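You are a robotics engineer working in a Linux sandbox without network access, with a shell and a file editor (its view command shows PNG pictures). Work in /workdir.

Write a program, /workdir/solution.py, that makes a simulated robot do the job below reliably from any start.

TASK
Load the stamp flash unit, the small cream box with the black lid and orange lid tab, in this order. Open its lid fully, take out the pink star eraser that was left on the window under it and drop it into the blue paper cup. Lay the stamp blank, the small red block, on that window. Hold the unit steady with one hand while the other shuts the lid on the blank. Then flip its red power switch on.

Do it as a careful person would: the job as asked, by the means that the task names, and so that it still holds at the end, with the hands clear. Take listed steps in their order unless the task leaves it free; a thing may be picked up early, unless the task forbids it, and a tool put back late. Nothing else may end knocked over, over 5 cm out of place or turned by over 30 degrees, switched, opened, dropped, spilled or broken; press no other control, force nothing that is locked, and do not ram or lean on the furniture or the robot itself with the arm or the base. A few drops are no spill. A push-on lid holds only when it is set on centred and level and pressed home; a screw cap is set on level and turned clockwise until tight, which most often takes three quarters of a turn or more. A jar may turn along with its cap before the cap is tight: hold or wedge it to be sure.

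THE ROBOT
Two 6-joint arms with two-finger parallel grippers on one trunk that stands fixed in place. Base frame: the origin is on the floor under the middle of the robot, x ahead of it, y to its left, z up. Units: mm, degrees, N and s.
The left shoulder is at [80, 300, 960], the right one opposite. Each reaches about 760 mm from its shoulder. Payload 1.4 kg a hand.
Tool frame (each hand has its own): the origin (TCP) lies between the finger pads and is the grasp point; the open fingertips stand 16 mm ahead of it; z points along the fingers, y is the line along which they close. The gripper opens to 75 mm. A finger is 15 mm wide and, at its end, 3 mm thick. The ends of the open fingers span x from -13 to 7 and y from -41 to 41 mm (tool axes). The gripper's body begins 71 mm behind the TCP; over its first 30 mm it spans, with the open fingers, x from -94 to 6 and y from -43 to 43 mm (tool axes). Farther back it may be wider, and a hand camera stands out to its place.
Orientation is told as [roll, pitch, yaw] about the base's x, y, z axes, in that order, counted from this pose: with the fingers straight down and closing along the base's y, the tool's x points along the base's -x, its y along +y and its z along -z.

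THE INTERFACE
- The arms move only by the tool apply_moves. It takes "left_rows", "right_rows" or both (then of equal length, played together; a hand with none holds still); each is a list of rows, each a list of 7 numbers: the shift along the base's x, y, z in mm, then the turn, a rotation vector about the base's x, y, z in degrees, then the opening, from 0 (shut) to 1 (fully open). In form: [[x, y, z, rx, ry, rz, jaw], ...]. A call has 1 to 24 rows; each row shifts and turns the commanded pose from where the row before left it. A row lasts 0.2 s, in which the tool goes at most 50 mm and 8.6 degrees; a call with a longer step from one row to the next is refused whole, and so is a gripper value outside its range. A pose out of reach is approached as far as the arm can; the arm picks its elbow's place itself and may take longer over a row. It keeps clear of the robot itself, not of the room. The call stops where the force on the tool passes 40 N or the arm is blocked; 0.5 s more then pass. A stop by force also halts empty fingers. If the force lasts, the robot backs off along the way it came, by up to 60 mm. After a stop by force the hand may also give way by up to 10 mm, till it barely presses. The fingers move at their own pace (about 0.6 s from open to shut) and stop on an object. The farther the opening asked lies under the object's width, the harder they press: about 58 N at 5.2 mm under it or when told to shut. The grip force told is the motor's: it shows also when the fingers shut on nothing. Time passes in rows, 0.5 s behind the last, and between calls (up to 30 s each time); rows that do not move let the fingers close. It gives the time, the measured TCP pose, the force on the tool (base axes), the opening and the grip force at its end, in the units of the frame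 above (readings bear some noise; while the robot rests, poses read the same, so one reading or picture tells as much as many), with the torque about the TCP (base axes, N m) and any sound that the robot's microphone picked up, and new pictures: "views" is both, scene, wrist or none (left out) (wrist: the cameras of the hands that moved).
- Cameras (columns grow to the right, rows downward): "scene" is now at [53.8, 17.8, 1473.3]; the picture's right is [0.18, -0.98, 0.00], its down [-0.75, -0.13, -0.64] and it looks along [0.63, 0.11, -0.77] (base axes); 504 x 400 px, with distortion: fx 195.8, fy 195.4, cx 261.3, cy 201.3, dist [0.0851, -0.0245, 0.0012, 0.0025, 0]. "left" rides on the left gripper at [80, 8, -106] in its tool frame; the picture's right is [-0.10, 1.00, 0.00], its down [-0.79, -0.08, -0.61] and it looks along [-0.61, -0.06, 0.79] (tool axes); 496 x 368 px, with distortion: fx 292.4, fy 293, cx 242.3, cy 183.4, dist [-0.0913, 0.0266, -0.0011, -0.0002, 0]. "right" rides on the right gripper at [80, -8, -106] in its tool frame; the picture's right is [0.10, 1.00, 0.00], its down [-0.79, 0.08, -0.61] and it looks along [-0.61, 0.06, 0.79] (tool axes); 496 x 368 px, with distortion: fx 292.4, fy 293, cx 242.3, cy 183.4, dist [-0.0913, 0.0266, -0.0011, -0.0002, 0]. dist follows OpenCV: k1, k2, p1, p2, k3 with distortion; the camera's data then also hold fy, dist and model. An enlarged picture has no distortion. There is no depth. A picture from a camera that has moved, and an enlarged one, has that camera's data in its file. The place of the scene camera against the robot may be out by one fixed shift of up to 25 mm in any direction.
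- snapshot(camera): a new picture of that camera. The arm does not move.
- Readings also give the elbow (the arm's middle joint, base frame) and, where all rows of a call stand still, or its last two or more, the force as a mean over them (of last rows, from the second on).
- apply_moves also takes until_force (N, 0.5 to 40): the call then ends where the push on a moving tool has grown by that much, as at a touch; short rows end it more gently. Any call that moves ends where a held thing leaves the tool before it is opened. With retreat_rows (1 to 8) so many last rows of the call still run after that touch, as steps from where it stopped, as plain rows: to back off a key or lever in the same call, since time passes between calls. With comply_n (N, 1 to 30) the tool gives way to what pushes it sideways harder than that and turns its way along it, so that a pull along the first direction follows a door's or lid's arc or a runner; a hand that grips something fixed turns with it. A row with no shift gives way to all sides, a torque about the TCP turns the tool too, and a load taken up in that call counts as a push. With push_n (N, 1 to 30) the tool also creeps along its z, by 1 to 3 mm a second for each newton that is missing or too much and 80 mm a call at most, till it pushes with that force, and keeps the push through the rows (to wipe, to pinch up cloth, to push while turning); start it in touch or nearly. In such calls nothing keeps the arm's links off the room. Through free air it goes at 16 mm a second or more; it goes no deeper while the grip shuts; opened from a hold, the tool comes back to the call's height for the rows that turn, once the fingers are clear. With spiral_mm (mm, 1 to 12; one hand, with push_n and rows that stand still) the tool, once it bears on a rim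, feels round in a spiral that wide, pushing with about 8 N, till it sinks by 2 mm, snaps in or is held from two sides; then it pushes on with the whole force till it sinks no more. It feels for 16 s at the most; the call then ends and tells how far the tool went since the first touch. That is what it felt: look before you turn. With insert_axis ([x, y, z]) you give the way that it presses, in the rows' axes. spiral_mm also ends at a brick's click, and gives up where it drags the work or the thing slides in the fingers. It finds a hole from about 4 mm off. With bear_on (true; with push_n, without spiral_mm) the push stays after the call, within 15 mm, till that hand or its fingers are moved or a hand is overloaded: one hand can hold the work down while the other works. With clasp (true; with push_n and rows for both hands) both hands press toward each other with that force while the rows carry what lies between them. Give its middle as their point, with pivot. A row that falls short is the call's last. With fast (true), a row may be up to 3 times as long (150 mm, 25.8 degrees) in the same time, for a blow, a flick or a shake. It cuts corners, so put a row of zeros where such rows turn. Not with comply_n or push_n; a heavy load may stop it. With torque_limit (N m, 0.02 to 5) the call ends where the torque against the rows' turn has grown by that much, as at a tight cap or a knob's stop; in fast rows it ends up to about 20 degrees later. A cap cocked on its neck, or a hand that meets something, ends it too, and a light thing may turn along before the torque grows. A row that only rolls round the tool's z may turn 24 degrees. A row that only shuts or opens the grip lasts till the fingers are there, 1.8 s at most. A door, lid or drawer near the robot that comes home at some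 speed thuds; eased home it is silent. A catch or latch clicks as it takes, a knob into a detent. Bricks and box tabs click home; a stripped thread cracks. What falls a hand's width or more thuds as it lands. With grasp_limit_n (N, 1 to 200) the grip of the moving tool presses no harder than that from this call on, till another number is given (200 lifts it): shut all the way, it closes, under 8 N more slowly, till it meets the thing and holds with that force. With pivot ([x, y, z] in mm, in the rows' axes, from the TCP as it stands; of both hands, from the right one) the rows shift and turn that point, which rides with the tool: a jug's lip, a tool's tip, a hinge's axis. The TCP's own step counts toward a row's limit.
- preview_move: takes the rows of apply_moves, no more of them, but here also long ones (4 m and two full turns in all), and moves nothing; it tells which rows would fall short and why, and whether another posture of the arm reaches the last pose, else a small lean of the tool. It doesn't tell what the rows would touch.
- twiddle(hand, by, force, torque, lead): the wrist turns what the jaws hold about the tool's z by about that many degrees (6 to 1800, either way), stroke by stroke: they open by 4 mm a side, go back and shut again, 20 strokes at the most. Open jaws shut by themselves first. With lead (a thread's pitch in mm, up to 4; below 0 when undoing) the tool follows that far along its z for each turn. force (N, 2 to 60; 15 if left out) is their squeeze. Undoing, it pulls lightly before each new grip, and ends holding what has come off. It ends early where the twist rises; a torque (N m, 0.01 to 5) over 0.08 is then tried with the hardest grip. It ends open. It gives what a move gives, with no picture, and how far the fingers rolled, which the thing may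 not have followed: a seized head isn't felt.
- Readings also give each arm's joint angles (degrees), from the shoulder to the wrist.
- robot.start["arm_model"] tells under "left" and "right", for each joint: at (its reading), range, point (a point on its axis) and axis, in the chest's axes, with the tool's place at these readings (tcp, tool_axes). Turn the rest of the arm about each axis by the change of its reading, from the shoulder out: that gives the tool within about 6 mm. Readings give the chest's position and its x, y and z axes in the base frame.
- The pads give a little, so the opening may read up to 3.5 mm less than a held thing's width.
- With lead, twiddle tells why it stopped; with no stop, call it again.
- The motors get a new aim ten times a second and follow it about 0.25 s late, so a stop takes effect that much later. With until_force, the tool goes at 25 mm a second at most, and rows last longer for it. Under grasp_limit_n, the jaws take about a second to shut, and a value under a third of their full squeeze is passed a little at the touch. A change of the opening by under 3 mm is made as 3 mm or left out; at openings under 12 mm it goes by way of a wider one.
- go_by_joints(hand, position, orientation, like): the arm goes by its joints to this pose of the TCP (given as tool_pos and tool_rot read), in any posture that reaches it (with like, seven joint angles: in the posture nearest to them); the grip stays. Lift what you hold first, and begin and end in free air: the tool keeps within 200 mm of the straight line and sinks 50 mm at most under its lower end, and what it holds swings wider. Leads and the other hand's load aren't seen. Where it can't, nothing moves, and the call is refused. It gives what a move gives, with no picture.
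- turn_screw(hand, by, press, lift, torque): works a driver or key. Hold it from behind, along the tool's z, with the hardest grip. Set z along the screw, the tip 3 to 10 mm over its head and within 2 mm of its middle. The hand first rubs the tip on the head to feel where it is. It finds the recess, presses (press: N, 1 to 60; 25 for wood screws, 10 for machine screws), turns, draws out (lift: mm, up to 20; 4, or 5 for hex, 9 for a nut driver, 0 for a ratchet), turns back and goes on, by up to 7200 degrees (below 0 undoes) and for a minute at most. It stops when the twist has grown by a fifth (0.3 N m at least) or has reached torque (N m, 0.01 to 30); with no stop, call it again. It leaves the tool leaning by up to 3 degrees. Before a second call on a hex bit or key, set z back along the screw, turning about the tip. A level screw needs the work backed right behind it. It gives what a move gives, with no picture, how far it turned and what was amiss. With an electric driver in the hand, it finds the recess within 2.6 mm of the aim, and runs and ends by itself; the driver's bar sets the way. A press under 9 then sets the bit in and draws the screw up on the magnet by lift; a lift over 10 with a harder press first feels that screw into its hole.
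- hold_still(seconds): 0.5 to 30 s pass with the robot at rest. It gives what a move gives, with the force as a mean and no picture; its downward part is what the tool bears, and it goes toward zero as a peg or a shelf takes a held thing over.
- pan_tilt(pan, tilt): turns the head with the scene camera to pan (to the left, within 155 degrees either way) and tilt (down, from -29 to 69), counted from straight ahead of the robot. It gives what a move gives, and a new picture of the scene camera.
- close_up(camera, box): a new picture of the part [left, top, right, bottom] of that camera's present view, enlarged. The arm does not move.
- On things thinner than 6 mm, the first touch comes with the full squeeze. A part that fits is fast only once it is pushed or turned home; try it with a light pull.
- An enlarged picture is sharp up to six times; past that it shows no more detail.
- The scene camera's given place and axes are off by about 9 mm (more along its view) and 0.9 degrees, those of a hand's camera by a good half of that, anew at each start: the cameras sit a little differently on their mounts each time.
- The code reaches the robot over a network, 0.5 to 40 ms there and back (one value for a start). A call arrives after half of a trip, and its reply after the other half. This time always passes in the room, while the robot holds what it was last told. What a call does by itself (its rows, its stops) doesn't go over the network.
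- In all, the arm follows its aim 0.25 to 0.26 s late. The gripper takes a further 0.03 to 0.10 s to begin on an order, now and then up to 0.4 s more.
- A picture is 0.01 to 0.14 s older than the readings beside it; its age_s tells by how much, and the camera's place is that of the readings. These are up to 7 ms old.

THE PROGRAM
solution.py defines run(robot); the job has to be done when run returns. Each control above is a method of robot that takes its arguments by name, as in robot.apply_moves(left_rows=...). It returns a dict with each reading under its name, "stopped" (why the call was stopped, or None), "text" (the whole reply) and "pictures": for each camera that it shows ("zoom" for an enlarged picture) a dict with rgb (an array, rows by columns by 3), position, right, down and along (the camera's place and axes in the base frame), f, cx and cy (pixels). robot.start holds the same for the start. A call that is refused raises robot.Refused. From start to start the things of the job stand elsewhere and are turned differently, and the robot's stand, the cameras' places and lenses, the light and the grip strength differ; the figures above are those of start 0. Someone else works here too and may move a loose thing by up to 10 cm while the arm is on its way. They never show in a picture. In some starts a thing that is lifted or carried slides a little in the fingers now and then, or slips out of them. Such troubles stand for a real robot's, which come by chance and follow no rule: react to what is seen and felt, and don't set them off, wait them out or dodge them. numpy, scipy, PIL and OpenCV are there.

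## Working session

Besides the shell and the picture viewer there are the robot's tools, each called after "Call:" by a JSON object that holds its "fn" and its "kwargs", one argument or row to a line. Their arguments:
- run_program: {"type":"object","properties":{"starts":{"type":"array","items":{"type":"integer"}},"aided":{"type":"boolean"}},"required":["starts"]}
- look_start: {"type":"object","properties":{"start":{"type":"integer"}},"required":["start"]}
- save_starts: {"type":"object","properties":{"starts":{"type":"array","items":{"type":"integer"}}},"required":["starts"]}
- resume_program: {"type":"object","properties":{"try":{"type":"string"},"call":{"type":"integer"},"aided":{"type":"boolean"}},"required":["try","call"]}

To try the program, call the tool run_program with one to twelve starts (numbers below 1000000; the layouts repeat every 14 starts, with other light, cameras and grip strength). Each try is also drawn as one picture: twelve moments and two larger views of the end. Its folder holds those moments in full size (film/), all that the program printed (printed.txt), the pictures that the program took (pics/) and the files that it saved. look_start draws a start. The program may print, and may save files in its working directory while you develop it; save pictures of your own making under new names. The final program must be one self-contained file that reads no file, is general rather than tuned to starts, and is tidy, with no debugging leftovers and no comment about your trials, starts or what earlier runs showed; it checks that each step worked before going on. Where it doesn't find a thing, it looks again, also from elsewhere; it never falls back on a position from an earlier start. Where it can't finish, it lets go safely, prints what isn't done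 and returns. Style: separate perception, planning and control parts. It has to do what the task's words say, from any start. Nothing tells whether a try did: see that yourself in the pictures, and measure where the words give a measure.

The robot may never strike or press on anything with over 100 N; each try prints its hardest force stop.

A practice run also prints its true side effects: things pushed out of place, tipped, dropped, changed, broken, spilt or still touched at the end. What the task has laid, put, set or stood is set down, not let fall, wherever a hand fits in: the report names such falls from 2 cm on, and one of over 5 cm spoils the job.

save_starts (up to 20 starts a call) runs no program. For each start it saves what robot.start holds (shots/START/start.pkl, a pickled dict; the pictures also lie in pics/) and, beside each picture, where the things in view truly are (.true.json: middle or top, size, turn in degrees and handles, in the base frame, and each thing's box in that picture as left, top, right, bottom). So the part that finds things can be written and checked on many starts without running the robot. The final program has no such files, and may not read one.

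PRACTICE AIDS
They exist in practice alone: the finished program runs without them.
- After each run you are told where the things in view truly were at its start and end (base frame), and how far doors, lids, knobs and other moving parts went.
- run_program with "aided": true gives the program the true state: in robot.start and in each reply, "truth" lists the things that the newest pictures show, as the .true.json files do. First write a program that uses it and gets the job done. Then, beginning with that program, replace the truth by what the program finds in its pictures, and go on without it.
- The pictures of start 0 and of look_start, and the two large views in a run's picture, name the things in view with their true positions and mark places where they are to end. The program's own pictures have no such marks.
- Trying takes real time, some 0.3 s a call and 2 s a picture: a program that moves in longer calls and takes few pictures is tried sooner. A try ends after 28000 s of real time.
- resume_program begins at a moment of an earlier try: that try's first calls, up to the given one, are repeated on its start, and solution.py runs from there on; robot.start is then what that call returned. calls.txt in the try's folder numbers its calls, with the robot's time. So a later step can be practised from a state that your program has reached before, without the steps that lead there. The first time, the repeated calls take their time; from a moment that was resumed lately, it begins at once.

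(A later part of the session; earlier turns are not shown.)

```bash
cd /workdir; ls -la . src dev runs; cat src/a_geometry.py src/b_shapes.py
```

```text
.:
total 68
drwxr-xr-x  8 agent agent  4096 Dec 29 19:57 .
drwxr-xr-x 22 root  root   4096 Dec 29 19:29 ..
drwxr-xr-x  2 agent agent  4096 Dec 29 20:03 dev
drwxr-xr-x  2 agent agent  4096 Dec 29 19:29 pics
drwxr-xr-x  8 agent agent  4096 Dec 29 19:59 runs
drwxr-xr-x 16 agent agent  4096 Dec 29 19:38 shots
-rw-r--r--  1 agent agent 34284 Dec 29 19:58 solution.py
drwxr-xr-x  2 agent agent  4096 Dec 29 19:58 src
drwxr-xr-x  3 agent agent  4096 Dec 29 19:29 start0

dev:
total 76
drwxr-xr-x 2 agent agent  4096 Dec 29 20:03 .
drwxr-xr-x 8 agent agent  4096 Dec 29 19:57 ..
-rw-r--r-- 1 agent agent   653 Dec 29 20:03 an1.py
-rw-r--r-- 1 agent agent  3646 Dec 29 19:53 base.py
-rw-r--r-- 1 agent agent   484 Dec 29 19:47 cal1.py
-rw-r--r-- 1 agent agent  1402 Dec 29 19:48 cal2.py
-rw-r--r-- 1 agent agent  2699 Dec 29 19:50 cal3.py
-rw-r--r-- 1 agent agent  2785 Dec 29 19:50 cal4.py
-rw-r--r-- 1 agent agent  1157 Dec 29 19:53 cal5.py
-rw-r--r-- 1 agent agent  1683 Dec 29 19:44 e1.py
-rw-r--r-- 1 agent agent  1055 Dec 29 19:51 e2.py
-rw-r--r-- 1 agent agent  3246 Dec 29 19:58 e3.py
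-rw-r--r-- 1 agent agent  1881 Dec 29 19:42 kin.py
-rw-r--r-- 1 agent agent  1068 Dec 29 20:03 lib.py
-rw-r--r-- 1 agent agent   673 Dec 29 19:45 mont.py
-rw-r--r-- 1 agent agent  1155 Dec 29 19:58 rec.py
-rw-r--r-- 1 agent agent 11812 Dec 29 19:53 vis.py

runs:
total 32
drwxr-xr-x 8 agent agent 4096 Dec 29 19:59 .
drwxr-xr-x 8 agent agent 4096 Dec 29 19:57 ..
drwxr-xr-x 3 agent agent 4096 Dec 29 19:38 002_start1
drwxr-xr-x 4 agent agent 4096 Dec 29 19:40 003_start0
drwxr-xr-x 4 agent agent 4096 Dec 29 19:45 004_start0
drwxr-xr-x 4 agent agent 4096 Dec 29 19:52 005_start0
drwxr-xr-x 4 agent agent 4096 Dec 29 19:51 005_start7
drwxr-xr-x 4 agent agent 4096 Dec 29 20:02 006_start0

src:
total 44
drwxr-xr-x 2 agent agent  4096 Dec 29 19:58 .
drwxr-xr-x 8 agent agent  4096 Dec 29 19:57 ..
-rw-r--r-- 1 agent agent  2550 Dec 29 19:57 a_geometry.py
-rw-r--r-- 1 agent agent  7129 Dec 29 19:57 b_shapes.py
-rw-r--r-- 1 agent agent 10225 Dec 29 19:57 c_fitting.py
-rw-r--r-- 1 agent agent  2177 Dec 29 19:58 f_arm.py
-rw-r--r-- 1 agent agent  7802 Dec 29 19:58 h_control.py
"""Loads the stamp flash unit: lid up, eraser into the cup, blank onto the window, lid down, power on.

The scene camera finds the things on the bench. Each hand finds out where it truly is by fitting a model
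of the unit to its own camera's picture. Lengths are in mm, angles in degrees.
"""
import copy
import itertools

import cv2
import numpy as np
from scipy.ndimage import map_coordinates
from scipy.spatial.transform import Rotation

# ======================================================================================================
# Geometry
# ======================================================================================================

X, Y, Z = np.eye(3)
FINGERS_DOWN = np.diag([-1.0, 1.0, -1.0])
SIDES = {"left": 1, "right": -1}


class Trouble(Exception):
    """A step did not work out."""


def norm(v):
    return np.linalg.norm(v, axis=-1)


def direction(v):
    return v / np.maximum(norm(v), 1e-9)[..., None]


def turn(vector):
    """Rotation matrix of a rotation vector."""
    return cv2.Rodrigues(np.radians(np.asarray(vector, float)))[0]


def turn_between(start, end):
    """Rotation vector that takes one orientation into another."""
    return Rotation.from_matrix(end @ start.T).as_rotvec(degrees=True)


def heading(v):
    return np.degrees(np.arctan2(v[1], v[0]))


def wrap(angle, period=360.0):
    return (angle + period / 2) % period - period / 2


def pointing(azimuth, tilt):
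    """Tool orientation with level jaws, the fingers raised from straight down by tilt towards azimuth."""
    return turn(Z * azimuth) @ turn(-Y * tilt) @ FINGERS_DOWN


class Pose:
    """A place p and an orientation R."""

    def __init__(self, p=(0, 0, 0), R=np.eye(3)):
        self.p, self.R = np.array(p, float), np.array(R, float)

    def __matmul__(self, other):
        return Pose(self.p + self.R @ other.p, self.R @ other.R)

    def at(self, points):
        """Points of this frame, in the outer frame."""
        return np.asarray(points, float) @ self.R.T + self.p

    def local(self, points):
        """Points of the outer frame, in this frame."""
        return (np.asarray(points, float) - self.p) @ self.R

    def inverse(self):
        return Pose(-self.R.T @ self.p, self.R.T)

    def moved(self, shift, rotation=(0, 0, 0)):
        return Pose(self.p + shift, turn(rotation) @ self.R)

    def towards(self, other, share):
        return self.moved((other.p - self.p) * share, turn_between(self.R, other.R) * share)

    @property
    def yaw(self):
        return heading(self.R[:, 0])


# ======================================================================================================
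# Shapes of the things. A part's shade names the picture channel in which it stands out.
# ======================================================================================================


class Box:
    """A box with rounded edges."""

    def __init__(self, name, frame, low, high, rounding=0.0, shade=None):
        low, high = np.array(low, float), np.array(high, float)
        self.name, self.shade, self.rounding = name, shade, rounding
        self.pose, self.half = Pose(frame.at((low + high) / 2), frame.R), (high - low) / 2

    def outline(self, eye, step):
        """Points of the silhouette as seen from eye, with outward normals and tangents (own frame)."""
        core, found = np.maximum(self.half - self.rounding, 0), []
        for k, a, b in itertools.product(range(3), (-1, 1), (-1, 1)):
            i, j = (k + 1) % 3, (k + 2) % 3
            away = np.array([a * eye[i] - core[i], b * eye[j] - core[j]])
            if core[k] < 1.2 or norm(away) <= self.rounding:
                continue
            for side in (-1, 1):
                angle = np.arctan2(away[1], away[0]) + side * np.arccos(self.rounding / norm(away))
                if min(np.cos(angle), np.sin(angle)) < 0:
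                    continue
                normal, corner = np.zeros(3), np.zeros(3)
                normal[[i, j]], corner[[i, j]] = (a * np.cos(angle), b * np.sin(angle)), (a * core[i], b * core[j])
                corner, along = corner + self.rounding * normal, np.eye(3)[k] * max(core[k] - 1, 1)
                found.append(along_edge(corner - along, corner + along, normal, step))
        return found

    def hides(self, eye, points):
        start, ray = self.pose.local(eye), (points - eye) @ self.pose.R + 1e-9
        half = self.half - 0.3 * self.rounding - 0.05
        a, b = (-half - start) / ray, (half - start) / ray
        enter, leave = np.minimum(a, b).max(1), np.maximum(a, b).min(1)
        return (enter < leave) & (enter < 0.999) & (leave > 0)

    def distance(self, points):
        over = np.abs(self.pose.local(points)) - (self.half - self.rounding)
        return norm(np.maximum(over, 0)) + np.minimum(over.max(-1), 0) - self.rounding


class Cone(Box):
    """An upright cylinder or cut-off cone."""

    def __init__(self, name, frame, foot, height, radii, shade=None):
        half = np.array([max(radii), max(radii), 0])
        super().__init__(name, frame, foot - half, foot + half + Z * height, 0.0, shade)
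        self.radii = radii

    def outline(self, eye, step):
        angles = np.linspace(0, 2 * np.pi, max(16, int(9 * self.half[0] / step)), endpoint=False)
        out = np.c_[np.cos(angles), np.sin(angles), 0 * angles]
        foot, top = out * self.radii[0] - Z * self.half[2], out * self.radii[1] + Z * self.half[2]
        wall = direction(np.cross(np.cross(Z, out), top - foot))
        facing, found = ((eye - foot) * wall).sum(1) > 0, []
        for ring, cap_faces in ((foot, eye[2] < -self.half[2]), (top, eye[2] > self.half[2])):
            on = facing != cap_faces
            tangents = np.cross(Z, out[on])
            normals = direction(np.cross(tangents, ring[on] - eye))
            found.append((ring[on], normals * np.sign((normals * ring[on]).sum(1))[:, None], tangents))
        if self.half[2] > 10:
            for k in np.flatnonzero(facing != np.roll(facing, 1)):
                found.append(along_edge((foot[k] + foot[k - 1]) / 2, (top[k] + top[k - 1]) / 2, wall[k], step))
        return found

    def distance(self, points):
        own = self.pose.local(points)
        radius = np.interp(own[..., 2], [-self.half[2], self.half[2]], self.radii)
        over = np.stack([norm(own[..., :2]) - radius, np.abs(own[..., 2]) - self.half[2]], -1)
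        return norm(np.maximum(over, 0)) + np.minimum(over.max(-1), 0)


class Finger:
    """The outline of one finger as the hand's own camera sees it (tool frame)."""

    name, shade, pose = "finger", "dark", Pose()
    OUTER = [(6.5, 0.6, 16), (6.5, 1.9, 16), (6.5, 2.2, 14), (6.5, 6.5, -10.5), (6.5, 23.6, -52)]
    INNER = [(-8.4, -0.85, 11), (-39.1, 1.1, -22)]
    SHADOW = [(6.5, 0, 16), (6.5, 2, 16), (6.5, 6.5, -11), (6.5, 24, -52), (6.5, 24, -72), (-70, 0, -72),
              (-60, 0, -42), (-6, -1, 14)]

    def __init__(self, side, gap):
        self.place = lambda points: (np.array(points, float) + Y * gap / 2) * [1, side, 1]

    def outline(self, eye, step):
        outer, inside, found = self.place(self.OUTER), self.place((6.5, 1, -20)), []
        for a, b in (outer[0:2], outer[2:4], outer[3:5], self.place(self.INNER)):
            normal = direction(np.cross(b - a, a - eye))
            found.append(along_edge(a, b, -normal * np.sign(normal @ (inside - a)), step))
        return found

    def hides(self, eye, points):
        return np.zeros(len(points), bool)


def along_edge(a, b, normal, step):
    count = max(2, int(norm(b - a) / step))
    points = a + np.outer((np.arange(count) + 0.5) / count, b - a)
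    return points, np.tile(normal, (count, 1)), np.tile(direction(b - a), (count, 1))


# The unit's frame: origin on the bench under its middle, x along the hinge, y to its back.
UNIT_TOP = 80.0
WINDOW = np.array([0.0, 4.0, UNIT_TOP])
HINGE = np.array([0.0, 85.0, 110.0])
SWITCH = np.array([-70.0, -90.0, 42.0])
LID_OPEN = 100.0
SWITCH_OFF, SWITCH_ON = -24.0, 24.0
G = {'bu': 100.0, 'bv': 90.0, 'bz0': 6.3, 'bz1': 80.0, 'br': 10.0, 'lu': 64.1, 'lv0': -44.3, 'lv1': 89.1, 'lz0': 103.6, 'lz1': 119.5, 'lr': 4.0, 'tu': 31.0, 'tv0': -75.1, 'tv1': -45.0, 'tz0': 109.6, 'tz1': 119.7, 'tr': 2.0, 'du0': -38.7, 'du1': 18.3, 'dz0': 32.8, 'dz1': 57.8, 'pu': 12.5, 'pz0': 17.3, 'pz1': 67.0, 'wu': 54.6, 'wv0': -34.9, 'wv1': 44.7, 'kr': 10.2, 'kz': 87.0, 'su': 6.7, 'sl': 26.9, 'sh': 3.4, 'hu': 60, 'hv0': 70, 'hv1': 88}


def lid_frame(unit, angle):
    return unit @ Pose(HINGE, turn(-X * angle))


def lever_frame(unit, angle):
    return unit @ Pose(SWITCH, turn(-X * angle))


def unit_parts(unit, lid_angle, lever_angle, g=G):
    lid, lever = lid_frame(unit, lid_angle) @ Pose(-HINGE), lever_frame(unit, lever_angle)
    return [Box("body", unit, (-g['bu'], -g['bv'], g['bz0']), (g['bu'], g['bv'], g['bz1']), g['br'], "pale"),
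            Box("lid", lid, (-g['lu'], g['lv0'], g['lz0']), (g['lu'], g['lv1'], g['lz1']), g['lr'], "dark"),
            Box("tab", lid, (-g['tu'], g['tv0'], g['tz0']), (g['tu'], g['tv1'], g['tz1']), g['tr'], "orange"),
            Box("display", unit, (g['du0'], -90.8, g['dz0']), (g['du1'], -90, g['dz1']), 0, "dark"),
            Box("plate", unit, (-70 - g['pu'], -90.5, g['pz0']), (-70 + g['pu'], -90, g['pz1']), 0, "dark"),
            Box("window", unit, (-g['wu'], g['wv0'], 80), (g['wu'], g['wv1'], 80.3), 0, "dark"),
            Cone("button", unit, np.array([70, -64, 80]), g['kz'] - 80, (g['kr'], g['kr']), "orange"),
            Box("lever", lever, (-g['su'], -g['sl'], -g['sh']), (g['su'], -5, g['sh']), 2.0, "red"),
            Box("hinge", unit, (-g['hu'], g['hv0'], 80), (g['hu'], g['hv1'], 102), 1)]
```

```bash
cd /workdir; cat src/c_fitting.py src/f_arm.py
```

```text
# ======================================================================================================
# Perception: pictures, and fitting shapes to their edges
# ======================================================================================================


class View:
    """A picture with its camera. free marks the pixels that the robot's own hand leaves open."""

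    def __init__(self, picture):
        axes = np.array([picture["right"], picture["down"], picture["along"]], float).T
        self.pose = Pose(picture["position"], Rotation.from_matrix(axes).as_matrix())
        self.rgb = np.asarray(picture["rgb"])
        self.size = np.array(self.rgb.shape[1::-1])
        self.focal = np.array([picture["f"], picture.get("fy", picture["f"])], float)
        self.centre = np.array([picture["cx"], picture["cy"]], float)
        self.distortion = np.array(picture.get("dist", np.zeros(5)), float)
        self.free = np.ones(self.rgb.shape[:2], bool)
        self.channels = {}

    def seen_from(self, pose):
        view = copy.copy(self)
        view.pose = pose
        return view

    def project(self, points):
        own = self.pose.local(points)
        x, y = (np.clip(own[..., k] / np.maximum(own[..., 2], 1.0), -2, 2) for k in (0, 1))
        k1, k2, p1, p2, _ = self.distortion
        r2 = np.minimum(x * x + y * y, 2.5)
        gain = 1 + k1 * r2 + k2 * r2 * r2
        return np.stack([x * gain + 2 * p1 * x * y + p2 * (r2 + 2 * x * x),
                         y * gain + p1 * (r2 + 2 * y * y) + 2 * p2 * x * y], -1) * self.focal + self.centre

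    def rays(self, pixels):
        pixels = (np.asarray(pixels, float) - self.centre) / self.focal
        flat = cv2.undistortPoints(pixels.reshape(-1, 1, 2), np.eye(3), self.distortion).reshape(-1, 2)
        return direction(np.c_[flat, np.ones(len(flat))] @ self.pose.R.T).reshape(pixels.shape[:-1] + (3,))

    def on_level(self, pixels, height):
        """Where the pixels' rays meet the level plane at that height."""
        rays = self.rays(pixels)
        return self.pose.p + rays * ((height - self.pose.p[2]) / np.minimum(rays[..., 2:], -1e-3))

    def shows(self, pixels, border=3):
        inside = ((pixels >= border) & (pixels <= self.size - 1 - border)).all(-1)
        column, row = np.moveaxis(np.clip(np.round(pixels), 0, self.size - 1).astype(int), -1, 0)
        return inside & self.free[row, column]

    def channel(self, shade, blur):
        """Contrast of logarithms, so that its steps depend little on the light."""
        if (shade, blur) not in self.channels:
            logs = np.log(cv2.GaussianBlur(self.rgb.astype(np.float32), (0, 0), blur) + 25)
            self.channels[shade, blur] = logs @ np.array(SHADES[shade], np.float32)
        return self.channels[shade, blur]


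SHADES = {"dark": (-1 / 3, -1 / 3, -1 / 3), "orange": (1, -0.5, -0.5), "red": (1, -1, 0), "pale": (-2, 0, 2),
          "blue": (-1, 0, 1), "pink": (0.4, -1, 0.6)}


class Outline:
    """Points on the visible silhouettes of some parts, with their pixels and outward picture normals."""

    def __init__(self, view, parts, step):
        found = [(np.zeros((0, 3)), np.zeros(0, int), np.zeros((0, 2)), np.zeros((0, 2)))]
        for index, part in enumerate(parts):
            edges = part.outline(part.pose.local(view.pose.p), step) if part.shade else []
            if not edges:
                continue
            own, normals, tangents = (np.vstack(a) for a in zip(*edges))
            points = part.pose.at(own)
            pixels = view.project(points)
            across = direction(view.project(part.pose.at(own + tangents)) - pixels)[:, ::-1] * [-1, 1]
            across *= np.sign(((view.project(part.pose.at(own + normals)) - pixels) * across).sum(1))[:, None]
            keep = ((pixels > 3) & (pixels < view.size - 4)).all(1)
            for other in parts:
                if other is not part:
                    keep &= ~other.hides(view.pose.p, points)
            found.append((own[keep], np.full(keep.sum(), index), pixels[keep], across[keep]))
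        self.own, self.part, self.pixels, self.normals = (np.concatenate(a) for a in zip(*found))
        self.shades = np.array([str(part.shade) for part in parts])[self.part]
        self.names = np.array([part.name for part in parts])[self.part]

    def reproject(self, view, parts):
        axes, places = (np.array([getattr(part.pose, k) for part in parts])[self.part] for k in "Rp")
        return view.project(np.einsum("nij,nj->ni", axes, self.own) + places)

    def nearest_edges(self, view, reach, blur):
        """The pixel and the strength of the best edge across each point."""
        steps = np.arange(-reach - 1, reach + 1.01, 0.5)
        probes = self.pixels[:, None] + steps[:, None] * self.normals[:, None]
        profile = np.zeros(probes.shape[:2])
        for shade in np.unique(self.shades):
            on = self.shades == shade
            profile[on] = map_coordinates(view.channel(shade, blur), [probes[on, :, 1], probes[on, :, 0]],
                                          order=1, mode="nearest")
        drop, steps = (profile[:, :-4] - profile[:, 4:]) * max(blur, 1), steps[2:-2]
        drop = np.where((self.shades == "pale")[:, None], np.abs(drop), drop) * view.shows(probes[:, 2:-2], 0)
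        best = np.clip((drop * (1 - 0.3 * (steps / reach) ** 2)).argmax(1), 1, len(steps) - 2)
        before, peak, after = (drop[np.arange(len(best)), best + k] for k in (-1, 0, 1))
        offset = steps[best] + 0.5 * np.clip(0.5 * (before - after) / np.minimum(before - 2 * peak + after, -1e-6), -1, 1)
        return self.pixels + self.normals * offset[:, None], peak * (before > 0) * (after > 0)

    def likely_shifts(self, view, reach, count):
        """The shifts of the whole outline, within reach pixels, that lay it best on the picture's edges."""
        stride = max(1, reach // 20)
        blur, grid, pad = 1.5 * stride, np.arange(-reach, reach + 1, stride), reach + 2
        score, free = np.zeros((len(grid), len(grid))), np.pad(view.free, pad)
        for shade in np.unique(self.shades):
            on = self.shades == shade
            down, right = (np.pad(g, pad) * free * blur * 4 for g in np.gradient(view.channel(shade, blur)))
            for (column, row), (nx, ny) in zip(np.round(self.pixels[on]).astype(int) + pad, self.normals[on]):
                near = np.s_[row - reach:row + reach + 1:stride, column - reach:column + reach + 1:stride]
                drop, askew = -(right[near] * nx + down[near] * ny), np.abs(right[near] * ny - down[near] * nx)
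                score += np.clip((0.7 * np.abs(drop) if shade == "pale" else drop) - askew, 0, 0.4)
        for _ in range(count):
            i, j = np.unravel_index(score.argmax(), score.shape)
            score[max(0, i - 4):i + 5, max(0, j - 4):j + 5] = 0
            yield np.array([grid[j], grid[i]], float)


class Fit:
    """Fits parameters so that the parts' outlines lie on the picture's edges.

    model(x) gives the view and the parts for the parameters x, whose prior mean is zero. spread holds
    their prior standard deviations, or a square root of their covariance.
    """

    STAGES = ((14, 2.5), (10, 2.0), (6, 1.2), (4, 0.8), (3, 0.8))

    def __init__(self, model, spread, reach, step=5.0, guesses=3):
        self.root = np.diag(spread).astype(float) if np.ndim(spread) == 1 else spread
        self.model, self.step = (lambda z: model(self.root @ z)), step
        start = np.zeros(self.root.shape[1])
        self.x, self.covariance, self.score, self.matched = self.root @ start, self.root @ self.root.T, 0.0, {}
        view, parts = self.model(start)
        outline = Outline(view, parts, step)
        if len(outline.part) < 8:
            return
        self.refine(start, [stage for stage in self.STAGES if stage[0] <= reach])
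        for shift in outline.likely_shifts(view, reach, guesses):
            weights = np.full(len(outline.part), 0.02)
            self.refine(self.solve(start, outline, outline.pixels + shift, weights, 30)[0],
                        [stage for stage in self.STAGES if stage[0] <= reach])

    def solve(self, z, outline, targets, weights, slack):
        def misses(at):
            return ((outline.reproject(*self.model(at)) - targets) * outline.normals).sum(1)

        miss, change = misses(z), np.zeros(len(z))
        slopes = np.stack([(misses(z + d) - miss) / 0.01 for d in np.eye(len(z)) * 0.01], 1)
        for scale, power in ((3, 1), (1, 1), (1, 2), (1, 2), (1, 2), (1, 2)):
            trust = weights / (1 + ((miss + slopes @ change) / (slack * scale)) ** 2) ** power
            information = slopes.T @ (slopes * trust[:, None]) + np.eye(len(z))
            change = -np.linalg.solve(information, slopes.T @ (trust * miss) + z)
        return z + change, miss + slopes @ change, information

    def refine(self, z, stages):
        for reach, blur in stages:
            view, parts = self.model(z)
            outline = Outline(view, parts, self.step)
            if len(outline.part) < 8:
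                return
            targets, strength = outline.nearest_edges(view, reach, blur)
            weights = np.clip(strength / 0.15, 0, 1) * (strength > 0.03) * np.where(outline.shades == "pale", 0.3, 1)
            z, miss, information = self.solve(z, outline, targets, weights / 4, reach / 3)
        score = (weights * np.exp(-miss ** 2 / 2)).sum() - 0.25 * z @ z
        if score > self.score:
            self.x, self.score = self.root @ z, score
            self.covariance = self.root @ np.linalg.inv(information) @ self.root.T
            shown, good = view.shows(outline.pixels), (np.abs(miss) < 1.3) & (strength > 0.04)
            self.matched = {name: (good[on].sum(), on.sum()) for name in np.unique(outline.names)
                            for on in [shown & (outline.names == name)]}
            self.debug = (outline, targets, weights, miss)

    def share(self, *names):
        """The share of these parts' visible outline (of all, if none is named) that lies on edges."""
        counts = [self.matched.get(name, (0, 0)) for name in names or self.matched]
        return sum(c[0] for c in counts) / max(sum(c[1] for c in counts), 4)


class Arm:
    """The kinematics of one arm."""

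    JOINTS = [0, 1, 3, 4, 5, 6]

    def __init__(self, start, side):
        model = start["arm_model"][side]
        chest = Pose(start["chest position"], np.array(start["chest axes"], float).T)
        self.home, self.limits = np.array(model["at"])[self.JOINTS], np.array(model["range"])[self.JOINTS]
        self.points = chest.at(np.array(model["point"])[self.JOINTS])
        self.axes = direction(np.array(model["axis"])[self.JOINTS] @ chest.R.T)
        self.tool = chest @ Pose(model["tcp"], Rotation.from_matrix(np.array(model["tool_axes"]).T).as_matrix())

    def chain(self, joints):
        """The tool's pose, and a point on each joint's axis with that axis."""
        R, p, points, axes = np.eye(3), np.zeros(3), [], []
        for point, axis, angle in zip(self.points, self.axes, joints - self.home):
            points.append(R @ point + p)
            axes.append(R @ axis)
            step = turn(axis * angle)
            R, p = R @ step, p + R @ (point - step @ point)
        return Pose(p, R) @ self.tool, np.array(points), np.array(axes)

    def forward(self, joints):
        return self.chain(joints)[0]

    def azimuth(self, point):
        """The heading of the arm's plane when the tool is at that point."""
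        return heading(np.asarray(point) - self.points[0])

    def seed(self, goal):
        return np.array([self.azimuth(goal.p) * self.axes[0, 2], 35, 60, 35, 90, 0])

    def inverse(self, goal, seed):
        """Joint angles for the goal, near the seed, and by how much they miss it (mm)."""
        joints = np.array(seed, float)
        for _ in range(40):
            pose, points, axes = self.chain(joints)
            miss = np.r_[goal.p - pose.p, 200 * np.radians(turn_between(pose.R, goal.R))]
            if norm(miss) < 0.1:
                break
            slopes = np.r_[np.cross(axes, pose.p - points).T, 200 * axes.T]
            step = np.degrees(np.linalg.solve(slopes.T @ slopes + 25 * np.eye(6), slopes.T @ miss))
            joints = joints + step * min(1, 20 / np.abs(step).max())
            joints[2] = max(joints[2], 19)
        return joints, norm(miss)
```

```bash
cd /workdir; cat src/h_control.py dev/e3.py dev/rec.py dev/lib.py
```

```text
# ======================================================================================================
# Control
# ======================================================================================================

FULL_GAP = 75.0


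class Rig:
    """The link to the robot. It keeps the newest readings."""

    def __init__(self, robot):
        self.robot, self.state = robot, robot.start

    def call(self, control, **arguments):
        try:
            reply = getattr(self.robot, control)(**arguments)
        except self.robot.Refused as refusal:
            raise Trouble(f"{control} was refused: {refusal}") from refusal
        if "left_tool_pos" in reply:
            self.state = reply
        return reply


class Hand:
    """One arm, moved in true poses. bias (six joint offsets and a shift) tells these from the readings."""

    BIAS_SPREAD = np.array([1.0, 1.0, 1.5, 2.5, 2.5, 3.0, 14, 14, 14])
    BIAS_DRIFT = np.array([0.2, 0.15, 0.2, 0.3, 0.3, 0.4, 0.7, 0.7, 0.7])

    def __init__(self, rig, side):
        self.rig, self.side, self.arm = rig, side, Arm(rig.state, side)
        self.bias, self.covariance = np.zeros(9), np.diag(self.BIAS_SPREAD ** 2)
        self.aim, self.opening, self.last_fix = self.joints, FULL_GAP, self.reading.p
        self.mount = self.reading.inverse() @ View(rig.state["pictures"][side]).pose

    def read(self, name):
        return np.array(self.rig.state[f"{self.side}_{name}"], float)

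    @property
    def reading(self):
        return Pose(self.read("tool_pos"), Rotation.from_euler("xyz", self.read("tool_rot"), degrees=True).as_matrix() @ FINGERS_DOWN)

    @property
    def joints(self):
        return self.read("joint angles")[Arm.JOINTS]

    @property
    def gap(self):
        return float(self.read("finger_gap"))

    @property
    def pose(self):
        return self.pose_with(self.bias)

    def pose_with(self, bias):
        reading, joints = self.reading, self.joints
        plain, true = self.arm.forward(joints), self.arm.forward(joints + bias[:6])
        return Pose(reading.p + true.p - plain.p + bias[6:], true.R @ plain.R.T @ reading.R)

    def pose_at(self, joints):
        return self.arm.forward(joints + self.bias[:6]).moved(self.bias[6:])

    def joints_for(self, goal, seed=None, margin=1.0):
        """The motor angles that bring the tool to the goal, or None."""
        seed = self.arm.seed(goal) if seed is None else seed + self.bias[:6]
        joints, miss = self.arm.inverse(goal.moved(-self.bias[6:]), seed)
        joints = joints - self.bias[:6]
        inside = (joints > self.arm.limits[:, 0] + margin).all() and (joints < self.arm.limits[:, 1] - margin).all()
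        return joints if miss < 1 and inside and joints[2] > 17 + margin else None

    def play(self, rows, **options):
        """Runs rows of shifts and turns; tells why they were cut short, if they were."""
        jaw = float(np.clip(self.opening / FULL_GAP, 0, 1))
        rows = [[*map(float, row), jaw] for row in rows]
        for first in range(0, len(rows), 24):
            reply = self.rig.call("apply_moves", **{f"{self.side}_rows": rows[first:first + 24]}, **options)
            stop = reply["stopped"] or next((f"{key}: {reply[key]}" for key in reply if key.startswith(f"{self.side} hand")), None)
            if stop:
                self.aim = self.joints
                return stop
        return None

    def run(self, route, pace, **options):
        """Runs through a list of motor angles, easing in and out, at up to pace mm a row, and comes to rest."""
        route = np.array([self.aim, *route])
        fine = np.vstack([np.linspace(a, b, 6, endpoint=False) for a, b in zip(route, route[1:])] + [route[-1:]])
        poses = [self.arm.forward(joints) for joints in fine]
        effort = np.cumsum([0] + [max(norm(b.p - a.p) / pace, norm(turn_between(a.R, b.R)) / min(6.5, pace / 2.5), 1e-6)
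                                  for a, b in zip(poses, poses[1:])])
        count = int(np.ceil(effort[-1])) + 1
        speeds = np.minimum(np.minimum(np.arange(count), np.arange(count)[::-1]) + 0.5, 1)
        marks = np.r_[0, np.cumsum(speeds)] / speeds.sum() * effort[-1]
        poses = [self.arm.forward(np.array([np.interp(mark, effort, angles) for angles in fine.T])) for mark in marks]
        self.aim = route[-1]
        rows = [np.r_[b.p - a.p, turn_between(a.R, b.R)] for a, b in zip(poses, poses[1:])]
        return self.play(rows + [np.zeros(6)] * 2, **options)

    def follow(self, poses, pace=10.0, **options):
        """Moves on straight lines through the poses."""
        route, joints, before = [], self.aim, self.pose_at(self.aim)
        for pose in poses:
            pieces = int(max(norm(pose.p - before.p) / 30, norm(turn_between(before.R, pose.R)) / 12)) + 1
            for piece in range(1, pieces + 1):
                joints = self.joints_for(before.towards(pose, piece / pieces), joints, margin=0)
                if joints is None:
                    raise Trouble(f"the {self.side} hand cannot reach {np.round(pose.p)}")
                route.append(joints)
            before = pose
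        return self.run(route, pace, **options)

    def trim(self, goal, tolerance=1.5, rounds=4):
        """Takes out what friction and sag leave between the tool and the goal (in free air)."""
        joints = self.joints_for(goal, self.aim, margin=0)
        if joints is not None and norm(self.pose_at(self.aim).p - goal.p) > 0.5:
            self.run([joints], 10.0)
        for _ in range(rounds):
            shift, rotation = goal.p - self.pose.p, turn_between(self.pose.R, goal.R)
            if norm(shift) < tolerance or norm(shift) > 20:
                break
            self.play([np.r_[shift, rotation * min(0.7, 4 / max(norm(rotation), 1e-6))] * 0.4] * 2 + [np.zeros(6)])

    def set_gap(self, gap, **options):
        self.opening = gap
        self.play([np.zeros(6)], **options)
        self.play([np.zeros(6)])

    def look(self):
        """A picture of the hand's camera, posed in the tool frame, with the fingers masked."""
        view = View(self.rig.call("snapshot", camera=self.side)["pictures"][self.side]).seen_from(self.mount)
        view.free = finger_free_pixels(view, self.gap)
        return view

    def calibrate_mount(self):
        view = View(self.rig.call("snapshot", camera=self.side)["pictures"][self.side]).seen_from(self.mount)
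        fingers = [Finger(side, self.gap) for side in (-1, 1)]
        fit = Fit(lambda x: (view.seen_from(self.mount.moved(x[:3], x[3:])), fingers), [5, 4, 5, 0.35, 0.35, 0.35], 30, 2.0)
        if fit.share() > 0.75:
            self.mount = self.mount.moved(fit.x[:3], fit.x[3:])
        return fit

    def fix(self, parts, extra_spread=(), view=None):
        """Fits the bias, and any further parameters of parts(x), to a picture of the hand's camera."""
        view = view or self.look()
        drift = self.BIAS_DRIFT * (1 + norm(self.reading.p - self.last_fix) / 100)
        root = np.diag(np.r_[np.zeros(9), extra_spread])
        root[:9, :9] = np.linalg.cholesky(self.covariance + np.diag(drift ** 2))
        fit = Fit(lambda x: (view.seen_from(self.pose_with(self.bias + x[:9]) @ self.mount), parts(x[9:])), root, 60)
        if fit.share() > 0.5:
            self.bias, self.covariance, self.last_fix = self.bias + fit.x[:9], fit.covariance[:9, :9], self.reading.p
        return fit


def finger_free_pixels(view, gap):
    mask = np.zeros(view.free.shape, np.uint8)
    shapes = [Finger(side, gap).place(Finger.SHADOW) for side in (-1, 1)]
    for shape in shapes + [[(6.5, -62, -60), (6.5, 62, -60), (6.5, 62, -120), (6.5, -62, -120)]]:
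        cv2.fillPoly(mask, [np.round(view.project(shape)).astype(np.int32)], 1)
    return cv2.dilate(mask, np.ones((9, 9), np.uint8)) == 0


def fork_pose(unit,a,depth,hand):
    lid=lid_frame(unit,a); p=lid.at((-64+depth-16,-114,1.5))
    R=lid.R@np.array([[0,1,0],[0,0,1],[1,0,0]]).T
    yaw=np.clip(hand.arm.azimuth(p)-unit.yaw,-15,15)
    return Pose(p,turn(Z*yaw)@turn(unit.R[:,1]*14*np.cos(np.radians(a)))@R)
def run(robot):
    rig=Rig(robot); L,Rh=Hand(rig,'left'),Hand(rig,'right'); T=robot.T
    c=T['stamp flash unit']['centre']; unit=Pose((c[0],c[1],880),turn(Z*-45))
    scene=View(rig.call('pan_tilt',pan=float(heading(unit.p)),tilt=42.)['pictures']['scene'])
    def zoom(P,half):
        u,v=scene.project(P); h=half*scene.focal[0]/norm(P-scene.pose.p)
        rig.call('close_up',camera='scene',box=[int(u-h),int(v-h*.8),int(u+h),int(v+h*.8)])
    def st(h,tag,goal=None):
        e='' if goal is None else unit.R.T@(h.pose.p-goal.p)
        note(tag,h.side,unit.local(h.pose.p),e,'F',unit.R.T@h.read('ft_force'),'gap',h.gap,'lid',T['flash unit lid']['now'],T['stamp flash unit']['centre'],rig.state['stopped'],[(k,v) for k,v in rig.state.items() if 'hand' in k or 'sound' in k or 'heard' in k])
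    def fix(h,a):
        v=h.look(); p0=h.pose
        f=h.fix(lambda x:unit_parts(unit,a+x[0],-24),[3],v); note('fix',h.side,h.bias,'d',h.pose.p-p0.p,turn_between(p0.R,h.pose.R),'lid',a+f.x[9:],round(f.score),round(f.share(),2))
        _draw(v.seen_from(h.pose@h.mount),unit_parts(unit,a+f.x[9],-24),f'fix{len(robot.log)-1:03d}.png')
    for h in (L,Rh):
        s=SIDES[h.side]; h.follow([h.pose.moved(Z*85)],30)
        g=Pose((360,s*400,1080),pointing(s*18,45)); h.run([h.joints_for(g)],35); st(h,'park',g)
        f=h.calibrate_mount(); note('mount',f.x,f.share())
    park=L.aim
    zoom(unit.at((0,0,60)),190)
    p=unit.at((-150,-50,170)); g=Pose(p,pointing(L.arm.azimuth(p),38)); L.run([L.joints_for(g)],30); st(L,'look',g); fix(L,0)
    g=fork_pose(unit,0,-45,L); L.run([L.joints_for(g.moved(Z*25))],25); fix(L,0)
    L.opening=32; L.follow([g]); L.trim(g); st(L,'pre',g); fix(L,0); L.trim(g); st(L,'pre',g)
    g=fork_pose(unit,0,18,L); L.follow([g],6,views='both'); st(L,'in',g); fix(L,0); zoom(unit.at((0,0,100)),200)
    for a in range(5,51,5):
        g=fork_pose(unit,a,18,L); L.follow([g],6,views='wrist' if a%10 else 'scene'); st(L,f'arc {a}',g)
    zoom(unit.at((0,0,100)),200)
    L.set_gap(70,views='scene'); st(L,'open'); rig.call('hold_still',seconds=1.5); rig.call('snapshot',camera='scene'); st(L,'open'); L.set_gap(32)
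    for a in (60,70,80,90,95,100,105,108):
        g=fork_pose(unit,a,18,L); L.follow([g],6,views='wrist'); st(L,f'arc {a}',g)
    g=fork_pose(unit,102,18,L); L.follow([g],6); L.set_gap(45); g=fork_pose(unit,102,-50,L); L.follow([g],8,views='wrist'); st(L,'out',g); L.set_gap(75); fix(L,100)
    for (u,v,z,t) in ((-120,-40,190,40),(-70,-25,150,50),(-40,-10,125,55)):
        p=unit.at((u,v,z)); g=Pose(p,pointing(L.arm.azimuth(p),t)); L.follow([g],20); st(L,'look',g); fix(L,100)
    zoom(unit.at((0,0,100)),200)
    L.follow([L.pose.moved((-80,30,50))],20); L.run([park],30)
    zoom(unit.at((0,0,110)),230); zoom(unit.at((0,0,80)),90)
    for (u,v,z,t) in ((-20,-200,160,40),(-20,-110,150,55)):
        p=unit.at((u,v,z)); g=Pose(p,pointing(Rh.arm.azimuth(p),t)); Rh.run([Rh.joints_for(g)],30); st(Rh,'look',g); fix(Rh,100)


# ---- development recorder (not part of the final program)
import pickle as _pickle, time as _time
np.set_printoptions(suppress=True, precision=1, linewidth=200)
class _Rec:
    def __init__(s, robot):
        s._r=robot; s.start=robot.start; s.Refused=robot.Refused; s.log=[('start',{},robot.start)]; s.T={}; s._t(robot.start)
    def _t(s,r):
        for t in r.get('truth',[]): s.T[t['name']]=t
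    def __getattr__(s,n):
        f=getattr(s._r,n)
        def g(**k):
            r=f(**k); s.log.append((n,k,r)); s._t(r); return r
        return g
_notes=[]; _rec=None
def note(*a): _notes.append(f'[{len(_rec.log)-1}] '+' '.join(str(x) for x in a))
_run=run
def run(robot):
    global _rec
    _rec=_Rec(robot)
    try: _run(_rec)
    finally:
        _pickle.dump(_rec.log,open('log.pkl','wb')); open('notes.txt','w').write('\n'.join(_notes)+'\n')
def _draw(view,parts,name):
    im=cv2.resize(view.rgb,None,fx=2,fy=2,interpolation=cv2.INTER_CUBIC); o=Outline(view,parts,3)
    for p,s in zip(o.pixels,view.shows(o.pixels)): cv2.circle(im,tuple(np.round(p*2+.5).astype(int)),1,(0,255,0) if s else (255,0,255),-1)
    cv2.imwrite(name,im[...,::-1])
import glob,pickle,sys,os
for f in sorted(glob.glob('/workdir/src/[a-z]_*.py')): exec(compile(open(f).read(),f,'exec'))
np.set_printoptions(suppress=True, precision=1, linewidth=220)
from PIL import Image
def load(run): return pickle.load(open(glob.glob(f'/workdir/runs/{run}*')[0]+'/log.pkl','rb'))
def rpose(r,h): return Pose(r[h+'_tool_pos'],Rotation.from_euler('xyz',r[h+'_tool_rot'],degrees=True).as_matrix()@FINGERS_DOWN)
def draw(view,parts,scale=1):
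    im=cv2.resize(view.rgb,None,fx=scale,fy=scale,interpolation=cv2.INTER_CUBIC); o=Outline(view,parts,3)
    for p,s in zip(o.pixels,view.shows(o.pixels)): cv2.circle(im,tuple(np.round((p+.5)*scale-.5).astype(int)),1 if scale>1 else 0,(0,255,0) if s else (255,0,255),-1)
    return im
def sheet(ims,cols,out='/tmp/a.png',w=None):
    h0,w0=ims[0].shape[:2]
    if w: h0,w0=int(h0*w/w0),w
    ims=[cv2.resize(i,(w0,h0),interpolation=cv2.INTER_AREA) for i in ims]
    while len(ims)%cols: ims.append(ims[0]*0)
    Image.fromarray(np.vstack([np.hstack(ims[k:k+cols]) for k in range(0,len(ims),cols)])).save(out)
```

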